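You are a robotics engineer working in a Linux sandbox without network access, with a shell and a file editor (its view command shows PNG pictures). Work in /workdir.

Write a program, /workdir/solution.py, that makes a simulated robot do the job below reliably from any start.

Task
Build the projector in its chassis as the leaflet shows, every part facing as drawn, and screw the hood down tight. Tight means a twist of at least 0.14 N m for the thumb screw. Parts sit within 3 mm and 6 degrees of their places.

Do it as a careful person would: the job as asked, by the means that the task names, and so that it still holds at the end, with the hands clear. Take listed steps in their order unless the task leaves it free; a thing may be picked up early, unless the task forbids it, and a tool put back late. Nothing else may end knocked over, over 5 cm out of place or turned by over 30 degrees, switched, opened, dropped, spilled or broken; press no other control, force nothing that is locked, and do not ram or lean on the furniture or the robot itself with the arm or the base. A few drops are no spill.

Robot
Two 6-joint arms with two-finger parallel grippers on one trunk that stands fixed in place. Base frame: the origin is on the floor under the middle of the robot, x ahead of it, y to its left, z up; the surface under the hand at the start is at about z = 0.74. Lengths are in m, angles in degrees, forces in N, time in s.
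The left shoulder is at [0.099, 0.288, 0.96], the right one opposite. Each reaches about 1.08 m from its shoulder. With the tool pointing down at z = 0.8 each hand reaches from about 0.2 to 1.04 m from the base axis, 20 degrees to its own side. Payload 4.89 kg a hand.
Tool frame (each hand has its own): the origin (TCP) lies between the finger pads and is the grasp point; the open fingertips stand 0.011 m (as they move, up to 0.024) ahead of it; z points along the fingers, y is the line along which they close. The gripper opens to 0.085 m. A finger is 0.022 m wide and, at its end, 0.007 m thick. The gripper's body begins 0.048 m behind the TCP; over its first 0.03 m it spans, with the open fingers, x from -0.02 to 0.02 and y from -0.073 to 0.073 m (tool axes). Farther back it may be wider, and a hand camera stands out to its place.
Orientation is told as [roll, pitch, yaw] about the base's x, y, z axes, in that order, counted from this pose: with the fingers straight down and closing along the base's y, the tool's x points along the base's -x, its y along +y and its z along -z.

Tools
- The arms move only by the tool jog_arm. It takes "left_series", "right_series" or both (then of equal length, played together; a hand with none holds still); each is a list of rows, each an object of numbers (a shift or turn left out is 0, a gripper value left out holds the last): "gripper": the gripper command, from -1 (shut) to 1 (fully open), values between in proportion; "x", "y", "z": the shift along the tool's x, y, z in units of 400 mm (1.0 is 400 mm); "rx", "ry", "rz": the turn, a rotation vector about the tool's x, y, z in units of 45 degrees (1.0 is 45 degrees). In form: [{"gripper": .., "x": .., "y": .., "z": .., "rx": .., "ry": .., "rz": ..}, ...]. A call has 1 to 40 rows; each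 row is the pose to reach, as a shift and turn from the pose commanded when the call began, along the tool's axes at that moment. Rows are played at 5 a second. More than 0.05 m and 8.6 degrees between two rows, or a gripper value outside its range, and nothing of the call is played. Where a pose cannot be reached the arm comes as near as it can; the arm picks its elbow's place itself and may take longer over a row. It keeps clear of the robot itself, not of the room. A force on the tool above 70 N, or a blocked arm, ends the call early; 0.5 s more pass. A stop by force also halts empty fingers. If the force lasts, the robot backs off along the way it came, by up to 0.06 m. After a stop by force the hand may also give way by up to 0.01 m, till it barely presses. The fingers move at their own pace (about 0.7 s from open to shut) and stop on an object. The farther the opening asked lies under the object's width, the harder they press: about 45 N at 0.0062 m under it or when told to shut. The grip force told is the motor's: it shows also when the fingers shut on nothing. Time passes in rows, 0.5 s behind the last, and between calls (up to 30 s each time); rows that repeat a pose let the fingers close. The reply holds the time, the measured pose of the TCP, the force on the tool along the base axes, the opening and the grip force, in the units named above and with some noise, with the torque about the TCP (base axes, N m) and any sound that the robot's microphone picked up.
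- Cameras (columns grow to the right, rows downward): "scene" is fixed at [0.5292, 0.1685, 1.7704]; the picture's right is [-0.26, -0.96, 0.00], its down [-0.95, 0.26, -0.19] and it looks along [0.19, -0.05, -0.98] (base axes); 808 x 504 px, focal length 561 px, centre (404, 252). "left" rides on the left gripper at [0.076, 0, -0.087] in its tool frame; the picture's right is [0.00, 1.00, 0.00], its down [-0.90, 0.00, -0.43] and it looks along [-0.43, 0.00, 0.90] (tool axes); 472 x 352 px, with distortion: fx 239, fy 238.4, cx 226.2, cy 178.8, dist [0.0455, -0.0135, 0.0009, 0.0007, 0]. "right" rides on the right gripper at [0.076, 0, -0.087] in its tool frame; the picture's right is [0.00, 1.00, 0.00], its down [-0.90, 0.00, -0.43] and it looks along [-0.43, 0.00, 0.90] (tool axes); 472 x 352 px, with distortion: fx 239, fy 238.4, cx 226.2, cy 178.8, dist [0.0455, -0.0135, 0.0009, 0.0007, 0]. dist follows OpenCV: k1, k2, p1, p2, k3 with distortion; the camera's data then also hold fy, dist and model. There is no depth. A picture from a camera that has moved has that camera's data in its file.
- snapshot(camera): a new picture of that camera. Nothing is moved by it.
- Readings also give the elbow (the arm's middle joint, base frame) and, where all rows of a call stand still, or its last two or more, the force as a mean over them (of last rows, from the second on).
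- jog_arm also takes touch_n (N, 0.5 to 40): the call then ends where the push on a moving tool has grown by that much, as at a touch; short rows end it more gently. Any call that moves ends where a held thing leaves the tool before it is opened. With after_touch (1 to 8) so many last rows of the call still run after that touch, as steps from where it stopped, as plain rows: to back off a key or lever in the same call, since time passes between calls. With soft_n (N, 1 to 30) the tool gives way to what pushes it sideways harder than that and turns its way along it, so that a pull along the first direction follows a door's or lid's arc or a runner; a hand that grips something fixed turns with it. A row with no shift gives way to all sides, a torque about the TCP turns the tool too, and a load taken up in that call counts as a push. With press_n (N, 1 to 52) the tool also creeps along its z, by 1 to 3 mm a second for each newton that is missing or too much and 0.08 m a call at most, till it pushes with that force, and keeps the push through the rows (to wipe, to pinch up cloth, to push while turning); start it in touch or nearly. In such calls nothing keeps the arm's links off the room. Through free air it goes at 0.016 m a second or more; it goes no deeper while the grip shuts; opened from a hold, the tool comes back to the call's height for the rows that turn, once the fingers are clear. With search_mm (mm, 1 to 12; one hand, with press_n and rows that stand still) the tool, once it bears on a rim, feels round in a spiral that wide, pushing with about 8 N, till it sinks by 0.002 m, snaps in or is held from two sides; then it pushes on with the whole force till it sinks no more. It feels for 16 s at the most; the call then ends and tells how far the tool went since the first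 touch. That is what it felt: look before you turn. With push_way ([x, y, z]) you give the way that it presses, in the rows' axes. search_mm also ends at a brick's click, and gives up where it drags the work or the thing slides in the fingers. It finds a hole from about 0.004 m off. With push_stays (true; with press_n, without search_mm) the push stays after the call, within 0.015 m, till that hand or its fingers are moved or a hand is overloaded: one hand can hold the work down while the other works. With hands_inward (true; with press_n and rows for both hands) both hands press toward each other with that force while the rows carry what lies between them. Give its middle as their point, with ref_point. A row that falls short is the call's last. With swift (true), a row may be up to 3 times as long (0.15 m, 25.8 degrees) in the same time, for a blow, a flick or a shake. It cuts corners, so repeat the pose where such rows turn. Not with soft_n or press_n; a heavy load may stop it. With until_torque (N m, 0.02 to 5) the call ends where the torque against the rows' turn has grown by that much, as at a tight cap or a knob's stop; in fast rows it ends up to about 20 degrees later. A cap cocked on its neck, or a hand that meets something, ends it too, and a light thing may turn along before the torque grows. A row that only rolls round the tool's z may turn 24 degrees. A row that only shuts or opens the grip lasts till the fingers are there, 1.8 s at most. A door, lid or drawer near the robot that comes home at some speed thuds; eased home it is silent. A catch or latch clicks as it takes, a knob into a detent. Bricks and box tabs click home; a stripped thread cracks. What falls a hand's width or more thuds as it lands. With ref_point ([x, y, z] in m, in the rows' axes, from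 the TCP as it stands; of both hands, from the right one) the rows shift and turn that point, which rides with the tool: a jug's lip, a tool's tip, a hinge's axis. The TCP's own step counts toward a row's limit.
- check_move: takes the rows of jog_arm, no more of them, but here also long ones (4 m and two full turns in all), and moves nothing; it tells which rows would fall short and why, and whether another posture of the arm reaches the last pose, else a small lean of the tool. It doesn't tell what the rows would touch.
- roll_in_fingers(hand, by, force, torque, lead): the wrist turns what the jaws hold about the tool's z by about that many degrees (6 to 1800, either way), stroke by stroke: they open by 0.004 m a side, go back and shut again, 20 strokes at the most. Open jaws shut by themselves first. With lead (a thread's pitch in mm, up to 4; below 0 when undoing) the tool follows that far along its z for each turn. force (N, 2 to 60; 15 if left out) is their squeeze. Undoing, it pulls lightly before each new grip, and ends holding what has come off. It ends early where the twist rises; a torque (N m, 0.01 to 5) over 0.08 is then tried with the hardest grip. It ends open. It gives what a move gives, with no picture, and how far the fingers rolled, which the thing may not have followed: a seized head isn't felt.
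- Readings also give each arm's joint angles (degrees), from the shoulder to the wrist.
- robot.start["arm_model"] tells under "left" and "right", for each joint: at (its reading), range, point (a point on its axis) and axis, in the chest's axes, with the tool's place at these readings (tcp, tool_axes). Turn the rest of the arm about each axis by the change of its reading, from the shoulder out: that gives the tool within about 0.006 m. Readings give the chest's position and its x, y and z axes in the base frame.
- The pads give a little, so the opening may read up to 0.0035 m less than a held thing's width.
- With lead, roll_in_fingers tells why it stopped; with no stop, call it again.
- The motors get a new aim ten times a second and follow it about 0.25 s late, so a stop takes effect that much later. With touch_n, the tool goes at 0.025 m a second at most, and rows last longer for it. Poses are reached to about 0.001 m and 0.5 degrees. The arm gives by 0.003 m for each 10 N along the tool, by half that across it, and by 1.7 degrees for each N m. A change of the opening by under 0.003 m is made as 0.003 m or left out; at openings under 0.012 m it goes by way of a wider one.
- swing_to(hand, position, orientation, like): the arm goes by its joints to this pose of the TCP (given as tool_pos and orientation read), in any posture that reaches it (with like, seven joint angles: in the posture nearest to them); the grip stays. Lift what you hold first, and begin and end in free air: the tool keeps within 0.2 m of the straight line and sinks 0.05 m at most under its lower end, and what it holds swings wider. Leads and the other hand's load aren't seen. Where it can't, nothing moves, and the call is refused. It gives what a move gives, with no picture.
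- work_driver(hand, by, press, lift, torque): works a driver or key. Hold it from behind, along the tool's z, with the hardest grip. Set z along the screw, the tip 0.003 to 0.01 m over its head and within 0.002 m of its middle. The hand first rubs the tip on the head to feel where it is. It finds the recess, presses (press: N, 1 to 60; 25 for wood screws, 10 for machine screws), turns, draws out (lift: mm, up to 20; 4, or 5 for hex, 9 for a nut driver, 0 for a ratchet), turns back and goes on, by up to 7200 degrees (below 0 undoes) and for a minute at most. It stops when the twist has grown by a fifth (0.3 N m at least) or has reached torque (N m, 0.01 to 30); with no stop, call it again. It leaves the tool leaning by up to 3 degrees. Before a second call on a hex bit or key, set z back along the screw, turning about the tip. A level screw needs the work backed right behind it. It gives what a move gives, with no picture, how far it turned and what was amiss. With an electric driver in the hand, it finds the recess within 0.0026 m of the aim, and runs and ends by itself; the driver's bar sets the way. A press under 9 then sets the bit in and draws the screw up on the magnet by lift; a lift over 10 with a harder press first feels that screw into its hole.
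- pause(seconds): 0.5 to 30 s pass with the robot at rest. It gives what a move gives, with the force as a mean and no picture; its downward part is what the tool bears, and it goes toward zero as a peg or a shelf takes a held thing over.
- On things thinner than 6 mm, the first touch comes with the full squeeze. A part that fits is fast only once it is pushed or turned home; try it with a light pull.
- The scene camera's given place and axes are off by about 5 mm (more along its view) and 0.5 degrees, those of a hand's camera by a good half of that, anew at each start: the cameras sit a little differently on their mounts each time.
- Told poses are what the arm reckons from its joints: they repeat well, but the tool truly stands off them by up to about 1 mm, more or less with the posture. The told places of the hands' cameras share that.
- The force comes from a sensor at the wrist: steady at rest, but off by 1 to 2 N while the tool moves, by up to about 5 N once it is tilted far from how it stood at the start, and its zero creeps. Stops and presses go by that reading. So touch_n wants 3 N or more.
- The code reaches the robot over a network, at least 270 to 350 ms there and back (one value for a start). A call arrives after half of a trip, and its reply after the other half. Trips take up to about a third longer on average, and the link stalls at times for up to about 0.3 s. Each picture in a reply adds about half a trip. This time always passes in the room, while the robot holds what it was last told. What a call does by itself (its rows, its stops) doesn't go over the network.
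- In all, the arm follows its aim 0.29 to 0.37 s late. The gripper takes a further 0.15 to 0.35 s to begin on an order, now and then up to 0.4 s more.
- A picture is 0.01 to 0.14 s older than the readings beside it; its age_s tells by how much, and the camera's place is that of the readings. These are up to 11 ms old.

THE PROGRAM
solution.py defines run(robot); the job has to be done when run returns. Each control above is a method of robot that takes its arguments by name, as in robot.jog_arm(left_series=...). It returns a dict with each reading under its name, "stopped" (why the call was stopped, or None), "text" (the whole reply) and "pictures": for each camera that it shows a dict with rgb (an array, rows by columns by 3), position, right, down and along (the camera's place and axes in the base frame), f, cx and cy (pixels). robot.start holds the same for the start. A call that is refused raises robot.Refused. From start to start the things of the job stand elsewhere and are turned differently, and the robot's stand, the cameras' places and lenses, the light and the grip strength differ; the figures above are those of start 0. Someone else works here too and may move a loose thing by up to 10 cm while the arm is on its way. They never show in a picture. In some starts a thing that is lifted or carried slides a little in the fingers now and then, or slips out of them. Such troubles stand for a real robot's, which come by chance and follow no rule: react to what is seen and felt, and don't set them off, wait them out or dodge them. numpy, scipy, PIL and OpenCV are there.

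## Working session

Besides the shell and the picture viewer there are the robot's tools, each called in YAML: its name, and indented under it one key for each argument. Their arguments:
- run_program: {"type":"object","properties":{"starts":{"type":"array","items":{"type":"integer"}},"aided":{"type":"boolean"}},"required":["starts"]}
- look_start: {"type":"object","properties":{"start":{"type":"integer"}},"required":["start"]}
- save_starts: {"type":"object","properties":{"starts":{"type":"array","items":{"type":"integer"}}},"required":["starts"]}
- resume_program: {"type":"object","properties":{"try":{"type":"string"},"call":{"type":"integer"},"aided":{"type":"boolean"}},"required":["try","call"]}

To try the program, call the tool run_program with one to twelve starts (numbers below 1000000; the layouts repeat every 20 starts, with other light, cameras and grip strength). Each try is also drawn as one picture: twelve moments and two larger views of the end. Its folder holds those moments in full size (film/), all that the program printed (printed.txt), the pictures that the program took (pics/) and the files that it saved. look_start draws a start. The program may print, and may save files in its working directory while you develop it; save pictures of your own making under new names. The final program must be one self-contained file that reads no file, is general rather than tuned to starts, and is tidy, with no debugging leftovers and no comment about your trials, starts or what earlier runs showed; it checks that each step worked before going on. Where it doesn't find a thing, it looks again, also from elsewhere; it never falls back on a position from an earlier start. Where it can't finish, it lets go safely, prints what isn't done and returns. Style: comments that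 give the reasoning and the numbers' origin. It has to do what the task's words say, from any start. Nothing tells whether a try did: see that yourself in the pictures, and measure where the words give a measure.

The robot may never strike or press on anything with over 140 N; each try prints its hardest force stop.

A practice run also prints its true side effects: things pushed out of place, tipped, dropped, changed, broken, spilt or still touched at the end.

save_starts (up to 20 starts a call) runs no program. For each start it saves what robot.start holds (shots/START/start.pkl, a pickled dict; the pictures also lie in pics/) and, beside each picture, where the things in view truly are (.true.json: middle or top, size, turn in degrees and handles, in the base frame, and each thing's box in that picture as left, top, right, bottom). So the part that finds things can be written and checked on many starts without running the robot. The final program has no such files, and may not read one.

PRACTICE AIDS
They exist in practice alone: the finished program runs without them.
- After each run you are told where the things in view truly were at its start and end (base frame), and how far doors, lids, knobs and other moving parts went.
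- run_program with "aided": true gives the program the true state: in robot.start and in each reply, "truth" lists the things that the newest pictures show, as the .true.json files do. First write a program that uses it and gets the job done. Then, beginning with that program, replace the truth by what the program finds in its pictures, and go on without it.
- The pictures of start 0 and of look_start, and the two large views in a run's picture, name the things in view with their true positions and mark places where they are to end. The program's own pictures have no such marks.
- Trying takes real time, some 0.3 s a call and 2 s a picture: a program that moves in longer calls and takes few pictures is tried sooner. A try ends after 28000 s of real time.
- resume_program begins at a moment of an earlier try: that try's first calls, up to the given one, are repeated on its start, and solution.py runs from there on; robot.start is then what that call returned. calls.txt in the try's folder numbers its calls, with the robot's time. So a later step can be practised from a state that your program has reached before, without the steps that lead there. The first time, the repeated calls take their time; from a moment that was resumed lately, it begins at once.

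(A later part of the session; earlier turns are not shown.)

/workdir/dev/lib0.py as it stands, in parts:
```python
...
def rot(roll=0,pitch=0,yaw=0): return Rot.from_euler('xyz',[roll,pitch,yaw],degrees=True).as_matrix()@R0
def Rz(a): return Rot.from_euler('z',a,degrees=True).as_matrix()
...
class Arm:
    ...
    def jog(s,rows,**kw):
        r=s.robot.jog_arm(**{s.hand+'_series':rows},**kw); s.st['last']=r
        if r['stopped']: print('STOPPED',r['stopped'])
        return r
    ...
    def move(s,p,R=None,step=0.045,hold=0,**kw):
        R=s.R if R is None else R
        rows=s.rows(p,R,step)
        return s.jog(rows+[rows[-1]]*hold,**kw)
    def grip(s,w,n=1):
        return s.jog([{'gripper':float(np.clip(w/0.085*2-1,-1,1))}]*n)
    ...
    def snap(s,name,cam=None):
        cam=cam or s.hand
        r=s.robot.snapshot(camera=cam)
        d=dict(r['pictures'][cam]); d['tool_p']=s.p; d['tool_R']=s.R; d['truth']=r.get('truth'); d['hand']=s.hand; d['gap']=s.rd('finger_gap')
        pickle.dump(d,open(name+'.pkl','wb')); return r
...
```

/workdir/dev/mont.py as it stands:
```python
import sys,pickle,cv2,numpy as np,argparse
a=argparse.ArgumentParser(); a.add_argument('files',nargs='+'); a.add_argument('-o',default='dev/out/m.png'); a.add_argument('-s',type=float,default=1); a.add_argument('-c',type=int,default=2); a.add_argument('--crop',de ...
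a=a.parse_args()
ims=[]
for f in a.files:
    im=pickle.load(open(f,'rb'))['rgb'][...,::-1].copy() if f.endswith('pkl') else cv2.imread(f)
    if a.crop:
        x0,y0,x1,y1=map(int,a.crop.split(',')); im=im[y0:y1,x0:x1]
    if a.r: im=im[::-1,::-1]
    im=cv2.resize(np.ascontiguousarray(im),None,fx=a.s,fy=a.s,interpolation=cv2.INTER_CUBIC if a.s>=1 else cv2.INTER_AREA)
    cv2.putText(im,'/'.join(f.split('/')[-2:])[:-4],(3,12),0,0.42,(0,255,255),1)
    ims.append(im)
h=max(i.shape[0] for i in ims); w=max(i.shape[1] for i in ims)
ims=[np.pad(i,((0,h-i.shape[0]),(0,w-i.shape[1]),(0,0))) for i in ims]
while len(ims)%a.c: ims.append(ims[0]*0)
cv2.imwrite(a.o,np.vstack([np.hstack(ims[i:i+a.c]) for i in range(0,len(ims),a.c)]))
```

```bash
cd /workdir
python3 - <<'EOF'
import re,glob,ast
for f in sorted(glob.glob('runs/006_*/printed.txt')):
    blocks=[];
    for l in open(f):
        if l.startswith('STOP') : continue
        if not l.startswith(' '): blocks.append([l.strip()])
        else: blocks[-1].append(l.strip())
    for b in blocks:
        rows=[(re.match(r'(\w+) ([\d.]+) gap ([\d.]+) ([\d.]+) F \[.*?\] \((\[.*?\]), ([-\d.]+), (\d+)\) (.*)',l),l) for l in b[1:]]
        rel={m.group(1):(ast.literal_eval(m.group(5)),int(m.group(7))) for m,l in rows if m}
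        odd=any('MOVED' in l or 'left the tool' in l for m,l in rows)
        if 'grip' in rel:
            for k in ('lift','carry','back','low'):
                if max(abs(a-c) for a,c in zip(rel[k][0],rel['grip'][0]))>0.0015 or abs(rel[k][1]-rel['grip'][1])>1: odd=True
        if odd:
            print(f[9:17],b[0])
            for m,l in rows:
                if m and m.group(1) not in('above','down'): print('    ',m.group(1),m.group(2),m.group(3),m.group(4),m.group(5),m.group(6),m.group(7),m.group(8)[:200].replace('the commanded pose','').replace('the force on the tool changed by as much as was asked','touch')[:130])
EOF
```

```text
start13/ lens unit right [ 0.47479703 -0.03569958  0.76      ]
     grip 159.4 0.032 21.7 [0.011, -0.004, -0.015] 69.0 0 []
     lift 161.6 0.032 21.3 [0.011, -0.004, -0.014] 69.0 0 []
     carry 164.5 0.032 22.1 [0.011, 0.004, -0.014] 110.0 0 []
     back 167.1 0.032 21.3 [0.01, -0.004, -0.014] 69.0 0 []
     low 168.9 0.032 22.1 [0.011, -0.004, -0.014] 70.0 0 []
     set 171.6 0.032 21.8 [0.011, -0.003, -0.014] 69.0 0 []
     open 173.2 0.052 0.0 [0.011, -0.005, -0.015] 69.0 0 []
start13/ thumb screw right [ 0.453 -0.122  0.751]
     grip 265.6 0.0219 16.5 [0.001, 0.0, -0.017] 175.0 90 []
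     lift 267.9 0.0219 16.9 [-0.0, 0.0, -0.017] -119.0 90 []
     carry 270.4 0.0219 16.8 [0.0, -0.001, -0.017] -11.0 90 []
     back 273.0 0.0219 17.1 [-0.001, -0.0, -0.017] -61.0 90 []
     low 274.8 0.0219 16.5 [0.0, 0.0, -0.017] -166.0 90 []
     set 277.6 0.0219 17.3 [0.0, 0.0, -0.017] -94.0 90 []
     open 279.2 0.0417 0.1 [0.003, -0.0, -0.017] -6.0 90 []
start15/ lens unit left [0.82436792 0.3146641  0.76      ]
     grip 156.0 0.032 21.9 [0.008, 0.008, -0.015] 134.0 0 []
     lift 158.2 0.032 21.6 [0.008, 0.007, -0.014] 134.0 0 []
     carry 160.8 0.032 21.9 [0.001, 0.011, -0.015] 174.0 0 []
     back 163.4 0.032 22.0 [0.009, 0.007, -0.015] 134.0 1 []
     low 165.2 0.032 21.9 [0.009, 0.008, -0.014] 134.0 0 []
     set 168.0 0.032 21.5 [0.008, 0.008, -0.014] 134.0 0 []
     open 169.6 0.052 0.0 [0.008, 0.008, -0.014] 134.0 0 []
start16/ lens unit left [0.54907142 0.27412431 0.76      ]
     grip 147.5 0.0319 28.4 [-0.005, 0.01, -0.015] -155.0 0 []
     lift 149.4 0.0319 28.3 [-0.006, 0.009, -0.014] -155.0 0 []
     carry 151.7 0.0319 28.6 [-0.011, 0.004, -0.015] -115.0 0 []
     back 154.2 0.0319 28.0 [-0.005, 0.01, -0.015] -155.0 0 []
     low 156.1 0.0319 28.1 [-0.005, 0.01, -0.015] -155.0 0 []
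     set 158.8 0.0319 28.4 [-0.005, 0.01, -0.014] -155.0 0 []
     open 160.6 0.0521 0.0 [-0.005, 0.01, -0.015] -155.0 0 []
start16/ projector hood right [ 0.575 -0.295  0.774]
start18/ fold mirror left [0.69  0.315 0.767]
     grip 130.8 0.0519 24.9 [0.0, 0.0, -0.016] -90.0 0 []
     lift 133.1 0.0519 23.9 [-0.0, 0.0, -0.016] -90.0 0 []
     carry 135.8 0.0519 23.9 [-0.0, 0.0, -0.016] -50.0 0 []
     back 137.6 0.0455 0.1 [-0.047, -0.0, -0.101] -60.0 2 ['stopped in row 4 (left hand): the held thing left the tool;  is now the measured one']
     low 139.7 0.0455 0.1 [-0.092, 0.001, -0.046] -60.0 0 []
     set 142.6 0.0455 0.1 [-0.092, 0.0, -0.02] -60.0 0 []
     open 144.4 0.0725 0.1 [-0.092, 0.001, -0.02] -60.0 0 []
start18/ lens unit left [0.45185226 0.19612279 0.76      ]
     grip 155.7 0.0319 23.9 [-0.012, 0.002, -0.014] -99.0 0 []
     lift 157.9 0.0319 24.1 [-0.013, 0.002, -0.015] -99.0 0 []
     carry 160.5 0.0319 23.9 [-0.011, -0.007, -0.015] -59.0 0 []
     back 163.2 0.0319 23.3 [-0.012, 0.002, -0.014] -99.0 0 []
     low 165.0 0.0319 24.2 [-0.013, 0.002, -0.014] -99.0 0 []
     set 167.8 0.0319 23.2 [-0.012, 0.002, -0.014] -99.0 1 []
     open 169.6 0.0519 0.2 [-0.012, 0.002, -0.015] -99.0 0 []
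start18/ thumb screw left [0.449 0.014 0.751]
start3/p lens unit left [0.82573955 0.39178553 0.76      ]
     grip 151.7 0.0321 27.9 [0.005, -0.01, -0.014] 26.0 0 []
     lift 153.8 0.0321 28.4 [0.005, -0.011, -0.014] 26.0 1 []
     carry 156.3 0.0321 28.1 [0.01, -0.005, -0.015] 66.0 0 []
     back 158.9 0.0321 28.4 [0.005, -0.011, -0.014] 26.0 0 []
     low 160.6 0.0321 28.1 [0.005, -0.011, -0.014] 26.0 0 []
     set 163.3 0.0321 27.6 [0.005, -0.011, -0.014] 26.0 0 []
     open 164.9 0.0519 0.1 [0.004, -0.011, -0.015] 26.0 0 []
start3/p thumb screw left [0.552 0.118 0.751]
start4/p blue light funnel left [0.639 0.321 0.761]
     grip 42.5 0.0459 22.3 [0.0, 0.0, -0.016] -75.0 0 []
     lift 45.3 0.0459 21.5 [-0.0, 0.0, -0.024] -75.0 1 []
     carry 48.0 0.0459 21.7 [0.001, -0.0, -0.025] -35.0 1 []
     back 50.6 0.0459 22.0 [-0.0, -0.0, -0.024] -75.0 1 []
     low 52.5 0.0459 21.2 [-0.0, 0.001, -0.024] -75.0 1 []
     set 54.9 0.0459 21.3 [-0.0, -0.0, -0.024] -75.0 1 ["stopped in row 8 (left hand): touch;  now lies on the row's line, as far along as the tool got"]
     open 56.6 0.0661 0.1 [0.0, -0.0, -0.025] -75.0 0 []
start4/p lens unit left [0.55030756 0.31430059 0.76      ]
     grip 161.1 0.0319 22.5 [0.012, 0.002, -0.015] 102.0 0 []
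     lift 163.3 0.0319 22.2 [0.012, 0.002, -0.014] 103.0 0 []
     carry 165.7 0.0319 22.7 [0.007, 0.009, -0.015] 143.0 0 []
     back 168.2 0.0319 22.6 [0.012, 0.003, -0.015] 103.0 0 []
     low 170.0 0.0319 22.0 [0.011, 0.003, -0.014] 103.0 0 []
     set 172.8 0.0319 22.6 [0.012, 0.003, -0.014] 103.0 0 []
     open 174.5 0.0521 0.0 [0.011, 0.003, -0.015] 103.0 0 []
start4/p driver board left [0.74  0.235 0.765]
     grip 217.7 0.056 22.5 [-0.001, 0.0, -0.015] -90.0 0 []
     lift 219.8 0.056 22.8 [0.0, 0.001, -0.015] -90.0 0 []
     carry 221.8 0.0493 0.0 [0.05, 0.027, -0.114] 0.0 82 ['stopped in row 6 (left hand): the held thing left the tool;  is now the measured one']
     back 224.3 0.0493 0.1 [-0.05, 0.028, -0.114] 0.0 82 []
     low 226.1 0.0493 0.0 [-0.051, 0.028, -0.059] 0.0 82 []
     set 228.9 0.0493 0.1 [-0.052, 0.028, -0.034] 0.0 82 []
     open 230.8 0.0764 0.2 [-0.052, 0.028, -0.034] 0.0 82 []
start4/p projector hood right [ 0.662 -0.268  0.774]
     grip 244.5 0.016 34.7 [0.0, -0.001, -0.046] -177.0 0 []
     lift 246.6 0.016 35.0 [0.0, -0.0, -0.046] -177.0 0 []
     carry 249.0 0.016 35.0 [0.0, 0.001, -0.046] -137.0 0 []
     back 251.8 0.016 34.9 [0.001, -0.001, -0.046] -177.0 0 []
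     low 253.6 0.016 35.5 [0.001, -0.001, -0.046] -177.0 0 []
     set 256.6 0.016 35.1 [0.0, -0.0, -0.046] -177.0 0 ["stopped in row 9 (right hand): touch;  now lies on the row's line, as far along as the tool got"]
     open 258.3 0.0344 0.1 [0.001, -0.0, -0.047] -177.0 0 []
start6/p finned lamp block left [0.617 0.183 0.761]
     grip 14.4 0.044 18.2 [-0.0, -0.0, -0.015] 128.0 0 []
     lift 16.5 0.044 18.4 [-0.001, 0.001, -0.015] 128.0 0 []
     carry 19.0 0.044 19.2 [0.0, -0.0, -0.019] 168.0 0 []
     back 21.5 0.044 18.4 [0.0, -0.0, -0.019] 128.0 0 []
     low 23.2 0.044 18.8 [0.0, 0.0, -0.019] 128.0 1 []
     set 25.9 0.044 18.8 [0.0, 0.0, -0.019] 128.0 0 ["stopped in row 9 (left hand): touch;  now lies on the row's line, as far along as the tool got"]
     open 27.9 0.0644 0.0 [0.0, 0.0, -0.019] 128.0 0 []
start6/p blue light funnel left [0.82  0.35  0.761]
     grip 37.9 0.0459 18.2 [-0.0, -0.001, -0.015] 91.0 0 []
     lift 39.8 0.0459 18.3 [-0.0, 0.001, -0.016] 91.0 1 []
     carry 42.3 0.0459 18.3 [-0.0, 0.0, -0.016] 131.0 1 []
     back 44.6 0.0459 18.8 [0.0, 0.0, -0.015] 91.0 0 []
     low 46.4 0.0459 18.1 [-0.0, 0.0, -0.015] 91.0 1 []
     set 49.1 0.0459 18.3 [0.0, 0.0, -0.016] 91.0 0 []
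     open 50.6 0.0661 0.1 [0.0, 0.0, -0.017] 91.0 0 []
start6/p picture panel left [0.74  0.255 0.767]
     grip 81.2 0.0521 18.0 [0.0, 0.0, -0.016] -90.0 0 []
     lift 83.1 0.0521 18.4 [-0.001, 0.001, -0.016] -90.0 0 []
     carry 85.4 0.0521 18.2 [0.0, -0.0, -0.023] -50.0 0 []
     back 88.0 0.0521 18.6 [0.001, -0.001, -0.023] -90.0 0 []
     low 89.7 0.0521 18.5 [0.0, 0.0, -0.022] -90.0 0 []
     set 92.3 0.0521 18.3 [-0.0, 0.0, -0.023] -90.0 0 ["stopped in row 9 (left hand): touch;  now lies on the row's line, as far along as the tool got"]
     open 93.8 0.072 0.0 [-0.0, 0.0, -0.023] -90.0 0 []
start6/p lens unit left [0.47136792 0.0186641  0.76      ]
     grip 148.1 0.0319 17.9 [0.008, 0.007, -0.013] 134.0 1 []
     lift 150.2 0.0319 18.4 [0.008, 0.008, -0.014] 134.0 1 []
     carry 152.7 0.0319 18.3 [0.001, 0.011, -0.013] 174.0 1 []
     back 155.2 0.0319 18.1 [0.008, 0.008, -0.014] 134.0 1 []
     low 156.9 0.0319 18.5 [0.008, 0.008, -0.014] 134.0 0 []
     set 159.7 0.0319 18.3 [0.008, 0.008, -0.014] 134.0 0 []
     open 161.4 0.0521 0.0 [0.008, 0.008, -0.015] 134.0 0 []
start6/p projector hood right [ 0.674 -0.315  0.774]
     grip 220.8 0.016 25.5 [0.0, 0.0, -0.046] 176.0 0 []
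     lift 222.5 0.0073 0.1 [0.001, 0.002, -0.126] 174.0 0 ['stopped in row 5 (right hand): the held thing left the tool;  is now the measured one']
     carry 225.0 0.0073 0.1 [0.121, 0.002, -0.126] 174.0 0 []
     back 227.5 0.0073 0.1 [0.001, 0.002, -0.126] 174.0 0 []
     low 229.3 0.0073 0.1 [0.0, 0.002, -0.07] 174.0 0 []
     set 231.4 0.0073 0.0 [0.0, 0.002, -0.059] 174.0 0 ["stopped in row 7 (right hand): touch;  now lies on the row's line, as far along as the tool got"]
     open 232.9 0.0344 0.0 [0.0, 0.002, -0.059] 174.0 0 []
start9/p lens unit right [ 0.55807142 -0.09087569  0.76      ]
     grip 161.0 0.032 21.4 [-0.006, 0.012, -0.014] -155.0 0 []
     lift 163.2 0.032 21.6 [-0.006, 0.012, -0.015] -155.0 1 []
     carry 165.6 0.032 21.6 [-0.011, 0.005, -0.014] -116.0 1 []
     back 167.9 0.032 21.1 [-0.005, 0.011, -0.015] -155.0 0 []
     low 169.6 0.032 21.4 [-0.005, 0.012, -0.014] -155.0 0 []
     set 172.4 0.032 21.4 [-0.005, 0.011, -0.014] -155.0 0 []
     open 173.9 0.052 0.2 [-0.005, 0.011, -0.015] -155.0 0 []
start9/p cooling fan left [0.661 0.115 0.76 ]
     grip 188.5 0.0401 21.7 [0.0, 0.001, -0.015] 26.0 0 []
     lift 190.5 0.0401 21.1 [0.001, 0.001, -0.015] 26.0 1 []
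     carry 193.0 0.0401 21.1 [0.0, 0.0, -0.015] 66.0 0 []
     back 195.6 0.0326 0.1 [0.003, 0.001, -0.095] 26.0 0 ['stopped in row 8 (left hand): the held thing left the tool;  is now the measured one']
     low 197.4 0.0326 1.0 [0.003, 0.002, -0.043] 26.0 0 []
     set 198.7 0.0326 0.1 [0.003, 0.002, -0.043] 26.0 0 ["stopped in row 2 (left hand): touch;  now lies on the row's line, as far along as the tool got"]
     open 200.2 0.0609 0.0 [0.003, 0.002, -0.043] 26.0 0 []
start9/p projector hood right [ 0.715 -0.349  0.774]
     grip 238.6 0.016 33.2 [0.001, 0.0, -0.046] 72.0 0 []
     lift 240.5 0.016 33.0 [-0.001, 0.0, -0.047] 73.0 0 []
     carry 243.2 0.016 33.3 [-0.001, -0.0, -0.046] 112.0 0 []
     back 245.8 0.016 33.1 [0.0, 0.0, -0.046] 72.0 0 []
     low 247.5 0.016 33.6 [0.0, 0.0, -0.046] 72.0 0 []
     set 250.2 0.016 33.6 [0.0, 0.0, -0.046] 72.0 0 []
     open 251.8 0.0343 0.1 [0.0, -0.0, -0.046] 72.0 0 []
```

```bash
cd /workdir
cat dev/lib0.py > solution.py; cat >> solution.py <<'EOF'
def run(robot):
    st={'last':robot.start}
    L=Arm(robot,'left',st); Rr=Arm(robot,'right',st)
    def look(A,c,R,d,name):
        A.look(c,R,d); A.jog([{}]*2); A.snap(name)
    L.move([0.55,0.35,0.88],rot(0,0,0),hold=2)
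    for g in (85,70,55,40,25,12,0):
        L.grip(g/1000,3); L.snap(f'self_{g}')
    L.move([0.55,0.15,1.02],rot(0,0,-90),hold=2)
    Rr.move([0.55,-0.15,1.05],rot(0,-30,90))
    look(Rr,[0.55,0.15,1.045],rot(0,-64.5,90),0.2,'front_0')
    for g in (12,25,40,55,70,85):
        L.grip(g/1000,3); Rr.snap(f'front_{g}')
    look(Rr,[0.55,0.15,1.12],rot(0,-64.5,90),0.36,'front_far')
    L.move([0.55,0.15,1.02],rot(0,0,0),hold=2); Rr.snap('side_far')
    L.move([0.55,0.15,1.02],rot(0,0,90),hold=2); Rr.snap('back_far')
    L.move([0.55,0.15,1.02],rot(0,0,0),hold=2); L.grip(0,3)
    look(Rr,[0.53,0.15,1.07],rot(0,-64.5,90),0.22,'side_near')
    Rr.move([0.55,-0.2,1.05],rot(0,-30,60)); L.move([0.55,0.4,1.0],rot()); L.grip(0.085)
    # fan: lift it and show both faces to the left camera
    Rr.move([0.808,-0.213,0.9],rot(0,0,34),hold=1); Rr.grip(0.06); Rr.move([0.808,-0.213,0.785],rot(0,0,34),step=0.02,hold=1); Rr.grip(0.03)
    Rr.move([0.808,-0.213,0.9],step=0.02)
    Rr.move([0.55,-0.05,1.02],rot(0,0,90),hold=1)
    L.move([0.55,0.2,1.05],rot(0,-30,-90))
    look(L,[0.55,-0.05,0.995],rot(0,-64.5,-90),0.15,'fanA')
    L.move(L.p+[0,0.12,0]); Rr.move([0.55,-0.05,1.02],rot(0,0,0)); Rr.move([0.55,-0.05,1.02],rot(0,0,-90),hold=1)
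    look(L,[0.55,-0.05,0.995],rot(0,-64.5,-90),0.22,'fanB')
    L.move(L.p+[0,0.2,0]); L.move([0.55,0.45,1.05],rot())
    Rr.move([0.62,-0.05,0.9],rot(0,0,-90)); Rr.move([0.58,-0.02,0.82],rot(0,0,-90)); Rr.move([0.58,-0.02,0.783],step=0.003,touch_n=4); Rr.grip(0.085); Rr.move([0.58,-0.02,0.95])
    Rr.move([0.55,-0.5,1.05],rot())
    L.move([0.58,0.1,0.95],rot(0,-20,-90))
    look(L,[0.58,-0.02,0.76],rot(0,-35,-90),0.085,'fanC')
    L.move([0.58,-0.02,0.95],rot(0,0,-10)); L.move([0.58,-0.02,0.95],rot(0,-35,90))
    look(L,[0.58,-0.02,0.76],rot(0,-35,90),0.085,'fanD')
    L.move([0.58,-0.02,0.98]); L.move([0.55,0.45,1.05],rot())
    c=np.array([1.058,-0.087,0.873]); yaw=2
    up=Rz(yaw)@np.array([0.55,0,0.835]); lf=Rz(yaw)@np.array([0,1.,0])
    Rr.move([0.75,-0.25,1.0],rot(0,-30,0))
    look(Rr,c-0.012*up-0.15*lf,rot(0,-35,yaw),0.145,'leaf8')
    look(Rr,c+0.08*up-0.15*lf,rot(0,-35,yaw),0.145,'leaf4')
    Rr.move([0.75,-0.25,1.0],rot(0,-30,0))
EOF
```

```text
(no output)
```

run_program:
  starts: [19]
  aided: true

```text
start 19: the program ran to its end; ended at 169 s after 90 calls; force stops 0; side effects: none; picture: runs/007_start19/film.png
truly, at the start (base frame, m): finned lamp block middle [0.601, 0.181, 0.761], turned 70.0 degrees; blue light funnel middle [0.972, 0.254, 0.761], turned 35.0 degrees; fresnel lens middle [0.84, 0.295, 0.767], turned -90.0 degrees; picture panel middle [0.84, 0.255, 0.767], turned -90.0 degrees; fresnel lens middle [0.84, 0.175, 0.767], turned -90.0 degrees; fold mirror middle [0.84, 0.215, 0.767], turned -90.0 degrees; lens unit middle [0.776, 0.38, 0.76], turned -124.0 degrees; cooling fan middle [0.808, -0.213, 0.76], turned -146.0 degrees; driver board middle [0.84, 0.135, 0.765], turned -90.0 degrees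; projector hood middle [0.655, -0.375, 0.774], turned -67.0 degrees; thumb screw middle [0.896, -0.281, 0.751], turned -146.0 degrees; thumb screw middle [0.64, 0.091, 0.751], turned -96.0 degrees; projector chassis middle [0.78, -0.03, 0.772], turned -90.0 degrees
truly, at the end (base frame, m): finned lamp block middle [0.601, 0.181, 0.761], turned 70.0 degrees; blue light funnel middle [0.972, 0.254, 0.761], turned 35.0 degrees; fresnel lens middle [0.84, 0.295, 0.767], turned -90.0 degrees; picture panel middle [0.84, 0.255, 0.767], turned -90.0 degrees; fresnel lens middle [0.84, 0.175, 0.767], turned -90.0 degrees; fold mirror middle [0.84, 0.215, 0.767], turned -90.0 degrees; lens unit middle [0.776, 0.38, 0.76], turned -124.0 degrees; cooling fan middle [0.58, -0.02, 0.76], turned 90.0 degrees; driver board middle [0.84, 0.135, 0.765], turned -90.0 degrees; projector hood middle [0.655, -0.375, 0.774], turned -67.0 degrees; thumb screw middle [0.896, -0.281, 0.751], turned -146.0 degrees; thumb screw middle [0.64, 0.091, 0.751], turned -96.0 degrees; projector chassis middle [0.78, -0.03, 0.772], turned -90.0 degrees; projector leaflet middle [1.061, -0.088, 0.873], turned -87.0 degrees
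STOPPED stopped in row 13 (right hand): the force on the tool changed by as much as was asked; the commanded pose now lies on the row's line, as far along as the tool got
```

```bash
cd /workdir; D=runs/007_start19; python3 dev/mont.py $D/fan?.pkl $D/leaf?.pkl -c 3 -s 2.5 -r --crop 126,80,326,280 -o dev/out/a.png; python3 -c "
import cv2,numpy as np
a=cv2.imread('dev/out/a.png'); cv2.imwrite('dev/out/a.png',(255*(a/255.)**0.65).astype(np.uint8))"; python3 dev/mont.py $D/front_{0,40,85,far}.pkl $D/side_*.pkl -c 3 -s 1.5 -r --crop 70,0,400,352 -o dev/out/b.png
```

```text
(no output)
```

View /workdir/dev/out/a.png

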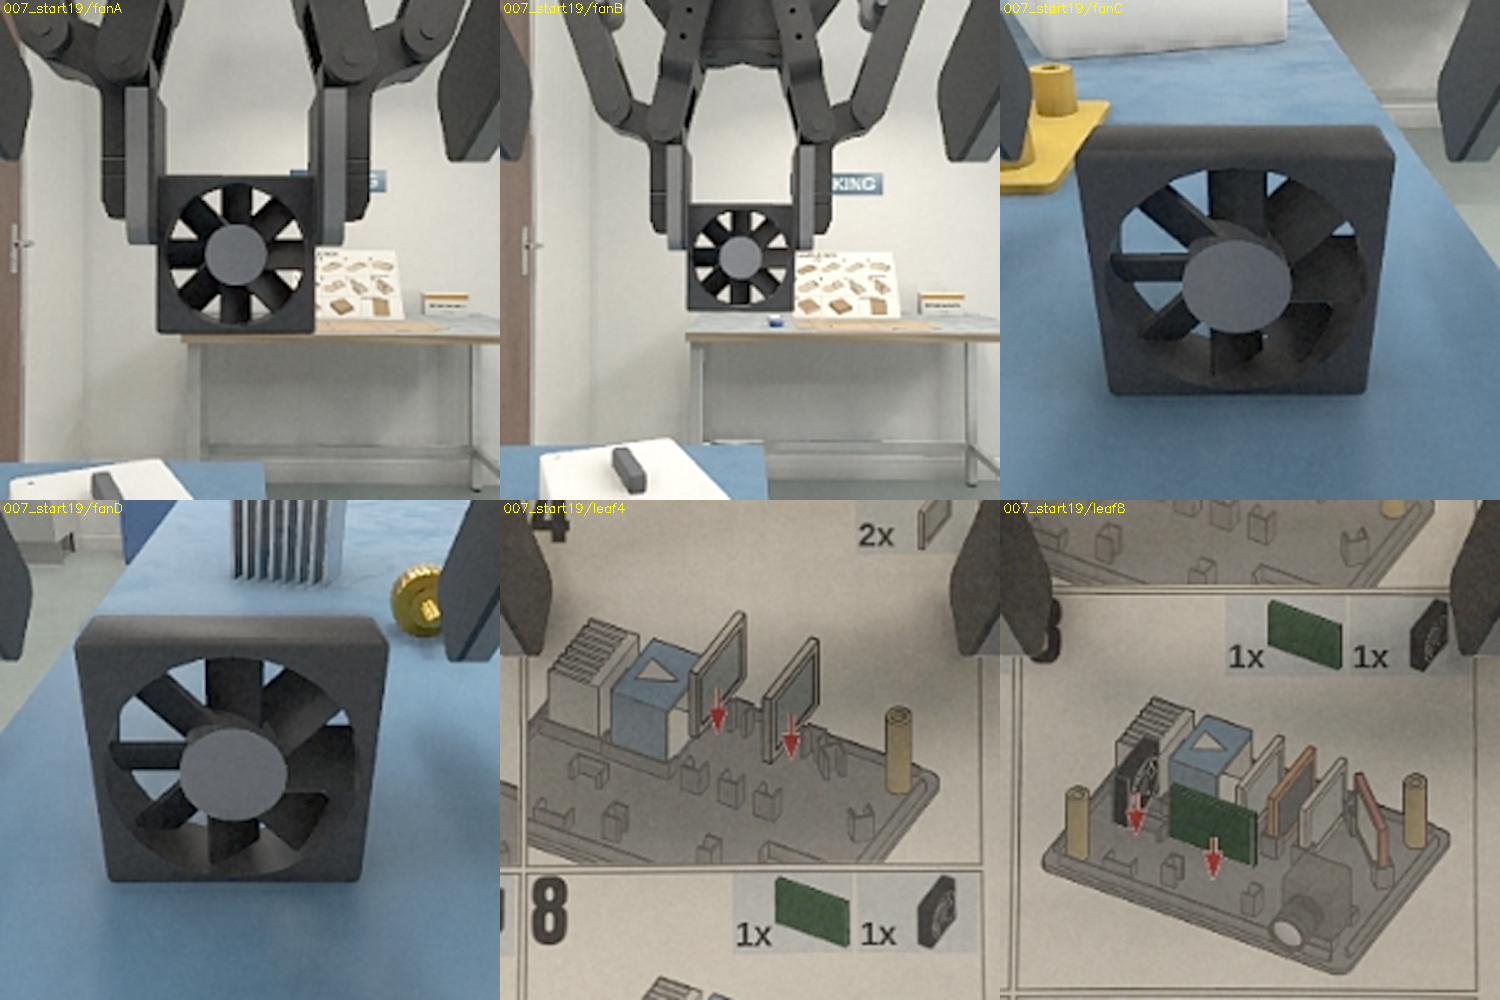

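View /workdir/dev/out/b.png

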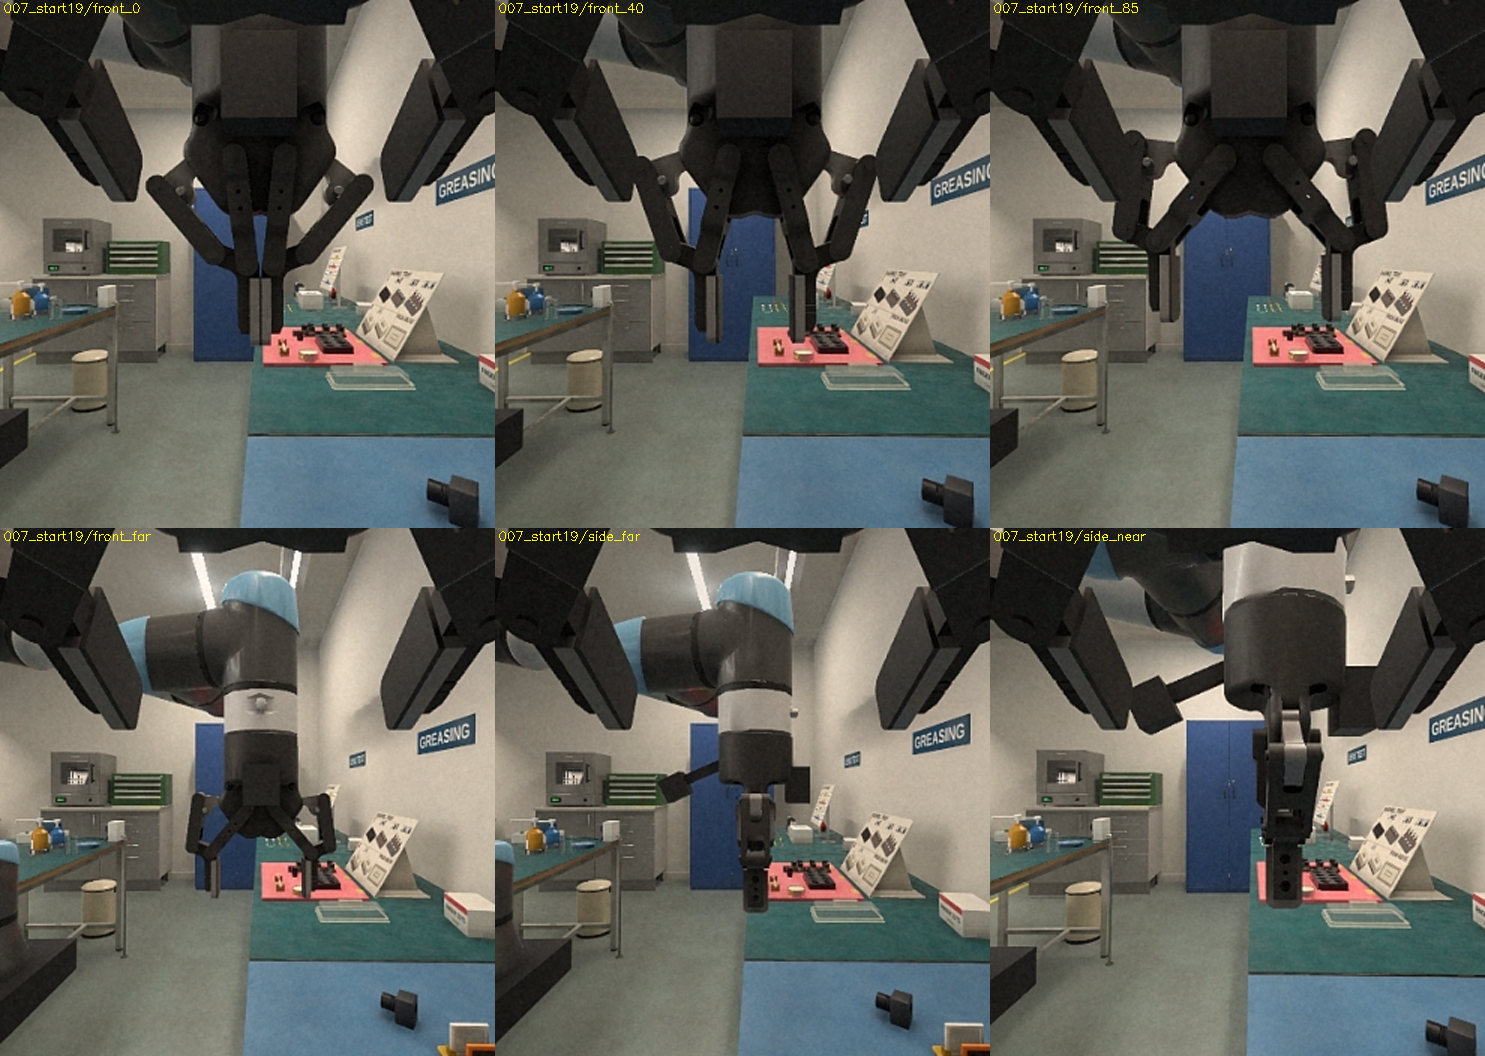

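```bash
cd /workdir
cat > dev/ortho.py <<'EOF'
import numpy as np,cv2,pickle
def load(f): return pickle.load(open(f,'rb'))
def proj(d,P):
    Rc=np.c_[d['right'],d['down'],d['along']]; q=(P-d['position'])@Rc
    x=q[...,0]/q[...,2];y=q[...,1]/q[...,2]
    if 'dist' in d:
        k1,k2,p1,p2,k3=d['dist']; r=x*x+y*y; s=1+k1*r+k2*r*r
        x,y=x*s+2*p1*x*y+p2*(r+2*x*x),y*s+p1*(r+2*y*y)+2*p2*x*y
    return d['f']*x+d['cx'],d.get('fy',d['f'])*y+d['cy']
def ortho(d,o,U,V,ur,vr,s):
    u,v=np.meshgrid(np.arange(ur[0],ur[1],1/s),np.arange(vr[0],vr[1],1/s))
    P=o+(u[...,None]*U+v[...,None]*V)/1000
    x,y=proj(d,P)
    return cv2.remap(d['rgb'][...,::-1].copy(),x.astype('f4'),y.astype('f4'),cv2.INTER_CUBIC)
def grid(im,ur,vr,s,step=10,g=1.0,sv=1):
    im=(255*(im/255.)**g).astype(np.uint8); o=im.copy()
    for u in range(-(-ur[0]//step)*step,ur[1],step):
        x=int((u-ur[0])*s); cv2.line(o,(x,0),(x,9999),(0,255,255) if u else (0,0,255),1)
    for v in range(-(-vr[0]//step)*step,vr[1],step):
        y=int((v-vr[0])*s); cv2.line(o,(0,y),(9999,y),(0,255,255) if v else (0,0,255),1)
    im=cv2.addWeighted(im,0.72,o,0.28,0)
    for u in range(-(-ur[0]//step)*step,ur[1],step): cv2.putText(im,str(u),(int((u-ur[0])*s)+1,10),0,0.33,(0,0,255),1)
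    for v in range(-(-vr[0]//step)*step,vr[1],step): cv2.putText(im,str(sv*v),(1,int((v-vr[0])*s)-1),0,0.33,(0,0,255),1)
    return im
EOF
python3 - <<'EOF'
import sys; sys.path.insert(0,'dev')
from ortho import *
D='runs/007_start19/'; o=np.array([0.55,0.15,1.02]); X=np.array([1.,0,0]); Z=np.array([0,0,-1.])
ims=[]
for g in (0,40,85):
    ims.append(grid(ortho(load(D+f'front_{g}.pkl'),o+[0,-0.011,0],X,Z,(-80,25),(-110,35),4),(-80,25),(-110,35),4,g=0.55))
a=np.hstack(ims)
b=np.hstack([grid(ortho(load(D+'side_near.pkl'),o,-X,Z,(-70,110),(-150,35),3.5),(-70,110),(-150,35),3.5,g=0.55),
 grid(ortho(load(D+'side_far.pkl'),o,-X,Z,(-70,110),(-150,35),3.5),(-70,110),(-150,35),3.5,g=0.55)])
cv2.imwrite('dev/out/a.png',np.vstack([a,b[:,:a.shape[1]]]))
EOF
```

```text
(no output)
```

View /workdir/dev/out/a.png

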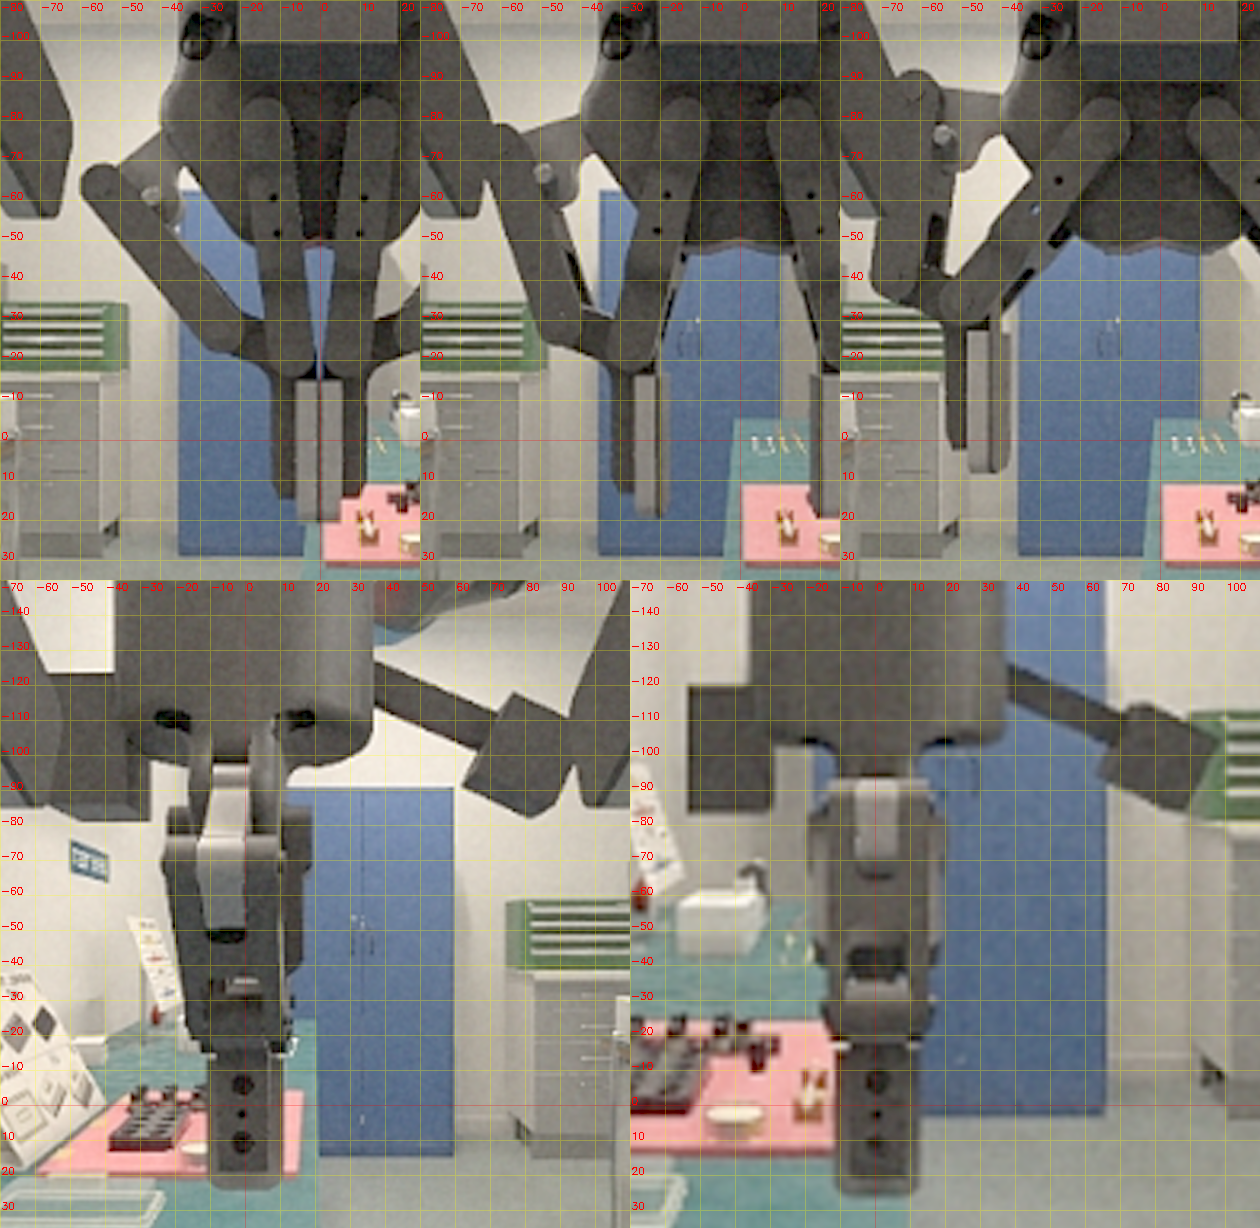

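```bash
cd /workdir
cat > dev/ba.py <<'EOF'
# quick calibration of run 004's cameras from bolt heads / holes
import sys,glob; sys.path.insert(0,'dev')
from ortho import *
from scipy.optimize import least_squares
from scipy.spatial.transform import Rotation as Rot
D='runs/004_start19/'
def corr(d,x):
    d=dict(d); Rc=np.c_[d['right'],d['down'],d['along']]
    d['position']=d['position']+Rc@x[:3]/1000; Rc=Rc@Rot.from_rotvec(x[3:6],degrees=True).as_matrix()
    d['right'],d['down'],d['along']=Rc.T; return d
if __name__=='__main__':
    P0=np.array([[0.78,-0.03+0.117,0.749],[0.78,-0.03-0.117,0.749]])
    obs=[]
    for f in sorted(glob.glob(D+'*_l_*.pkl')):
        d=load(f); im=d['rgb'].astype(float)
        for k,P in enumerate(P0):
            u,v=proj(d,P)
            if not(20<u<450 and 20<v<330) or np.linalg.norm(P-d['position'])>0.3: continue
            u=int(u);v=int(v); w=im[v-12:v+13,u-12:u+13]
            m=((w[...,2]>0.75*w[...,0])&(w[...,0]>140)).astype('u1')
            n,l,s,c=cv2.connectedComponentsWithStats(m)
            if n<2: continue
            j=1+np.argmax(s[1:,4]); z=(P-d['position'])@d['along']; ar=s[j,4]*(z/0.239)**2
            if ar<35 or ar>90 or (w.mean(2)<45).mean()>0.1: continue
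            obs.append((d,k,c[j]+[u-12,v-12],f))
    def res(x): return np.concatenate([np.array(proj(corr(d,x),P0[k]+x[6+3*k:9+3*k]/1000))-uv for d,k,uv,f in obs])
    s=least_squares(res,np.zeros(12),loss='soft_l1',f_scale=0.5); print(s.x.round(2),len(obs))
    for o,r in zip(obs,s.fun.reshape(-1,2)): print(o[3][17:-4],o[1],r.round(1),end='; ')
    np.save('dev/cal4l.npy',s.x)
EOF
python3 dev/ba.py
```

```text
[-2.61  1.76 -2.97  0.25 -0.13  0.02  0.36 -1.42  0.23  0.74  2.74  0.65] 23
chas00_l_25_0 0 [-0.   0.1]; chas01_l_25_0 0 [ 0.4 -0. ]; chas10_l_25_0 0 [0.5 0.1]; chas11_l_25_0 0 [ 0.1 -0.1]; chasA_l_0_-135 0 [ 0.6 -0.4]; chasA_l_0_-175 0 [0.2 0.3]; chasA_l_0_-175 1 [-0.2 -0. ]; chasA_l_0_-45 0 [-0.5  0. ]; chasA_l_0_-90 0 [-0. -0.]; chasA_l_0_0 0 [ 0.2 -0.2]; chasA_l_0_135 0 [ 0.3 -0.1]; chasA_l_0_45 0 [-0.6  0.1]; chasA_l_0_90 0 [-0.1 -0.4]; chasB_l_0_-135 1 [-0.1  0.1]; chasB_l_0_-175 1 [0.3 0.3]; chasB_l_0_135 1 [-0.3  0.1]; chasB_l_0_90 1 [-0.2 -0.1]; chas_l_25_0 0 [-0.1  0.1]; rackA_l_0_-45 0 [-0.2  0.2]; rackA_l_0_0 0 [-0.1 -0.2]; rackA_l_0_150 0 [-0.4  0.2]; rackA_l_0_90 0 [0.1 0.2]; screw_l_0_-96 0 [ 0.3 -0.1]; 
```

```bash
cd /workdir; python3 - <<'EOF'
import sys,glob; sys.path.insert(0,'dev')
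from ortho import *; from ba import corr
x=np.load('dev/cal4l.npy'); D='runs/004_start19/'
ds=[corr(load(f),x) for f in sorted(glob.glob(D+'chas[0-9AB]*.pkl'))]
U=np.array([0,-1.,0]);V=np.array([-1.,0,0])
fm=np.ones((352,472),'u1'); cv2.fillPoly(fm,[np.array([[0,290],[60,270],[105,212],[148,212],[152,260],[130,325],[330,325],[305,260],[308,212],[350,212],[400,270],[471,290],[471,351],[0,351]])],0)
def stack(z,ur,vr,s):
    o=np.array([0.78,-0.03,z]); S=[]
    for d in ds:
        im=ortho(d,o,U,V,ur,vr,s).astype('f4'); m=ortho(dict(d,rgb=np.dstack([fm*255]*3)),o,U,V,ur,vr,s)>250
        im[~m]=np.nan; S.append(im)
    return np.nanmean(S,0)
regs={'lamp':((-90,-62),(-14,-2)),'funnel':((-55,-20),(-14,-2)),'plates':((-14,40),(-14,-2)),'fan':((-68,-45),(5,20)),'board':((-33,-20),(35,52)),'lens':((48,92),(18,34)),'rim':((-60,60),(58,68)),'post':((-95,-75),(43,62)),'jigwall':((-60,60),(69,78)),'jig':((-60,60),(79,88))}
for k,(ur,vr) in regs.items():
    zs=np.arange(0.744,0.803,0.001); sc=[]
    for z in zs:
        g=stack(z,ur,vr,2).mean(2); sc.append((np.diff(g,axis=0)**2).mean()+(np.diff(g,axis=1)**2).mean())
    print(k,round(zs[np.argmax(sc)],4))
ur=(-130,130);vr=(-90,90)
a=grid(stack(0.758,ur,vr,6).clip(0,255),ur,vr,6,g=0.8,sv=-1); cv2.imwrite('dev/out/a.png',a)
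ur=(-40,105);vr=(-72,72)
a=grid((stack(0.764,ur,vr,7)*2.2-70).clip(0,255),ur,vr,7,sv=-1); cv2.imwrite('dev/out/b.png',a)
EOF
```

```text
lamp 0.761
funnel 0.76
plates 0.766
fan 0.761
board 0.767
lens 0.758
rim 0.757
post 0.799
jigwall 0.75
jig 0.746
```

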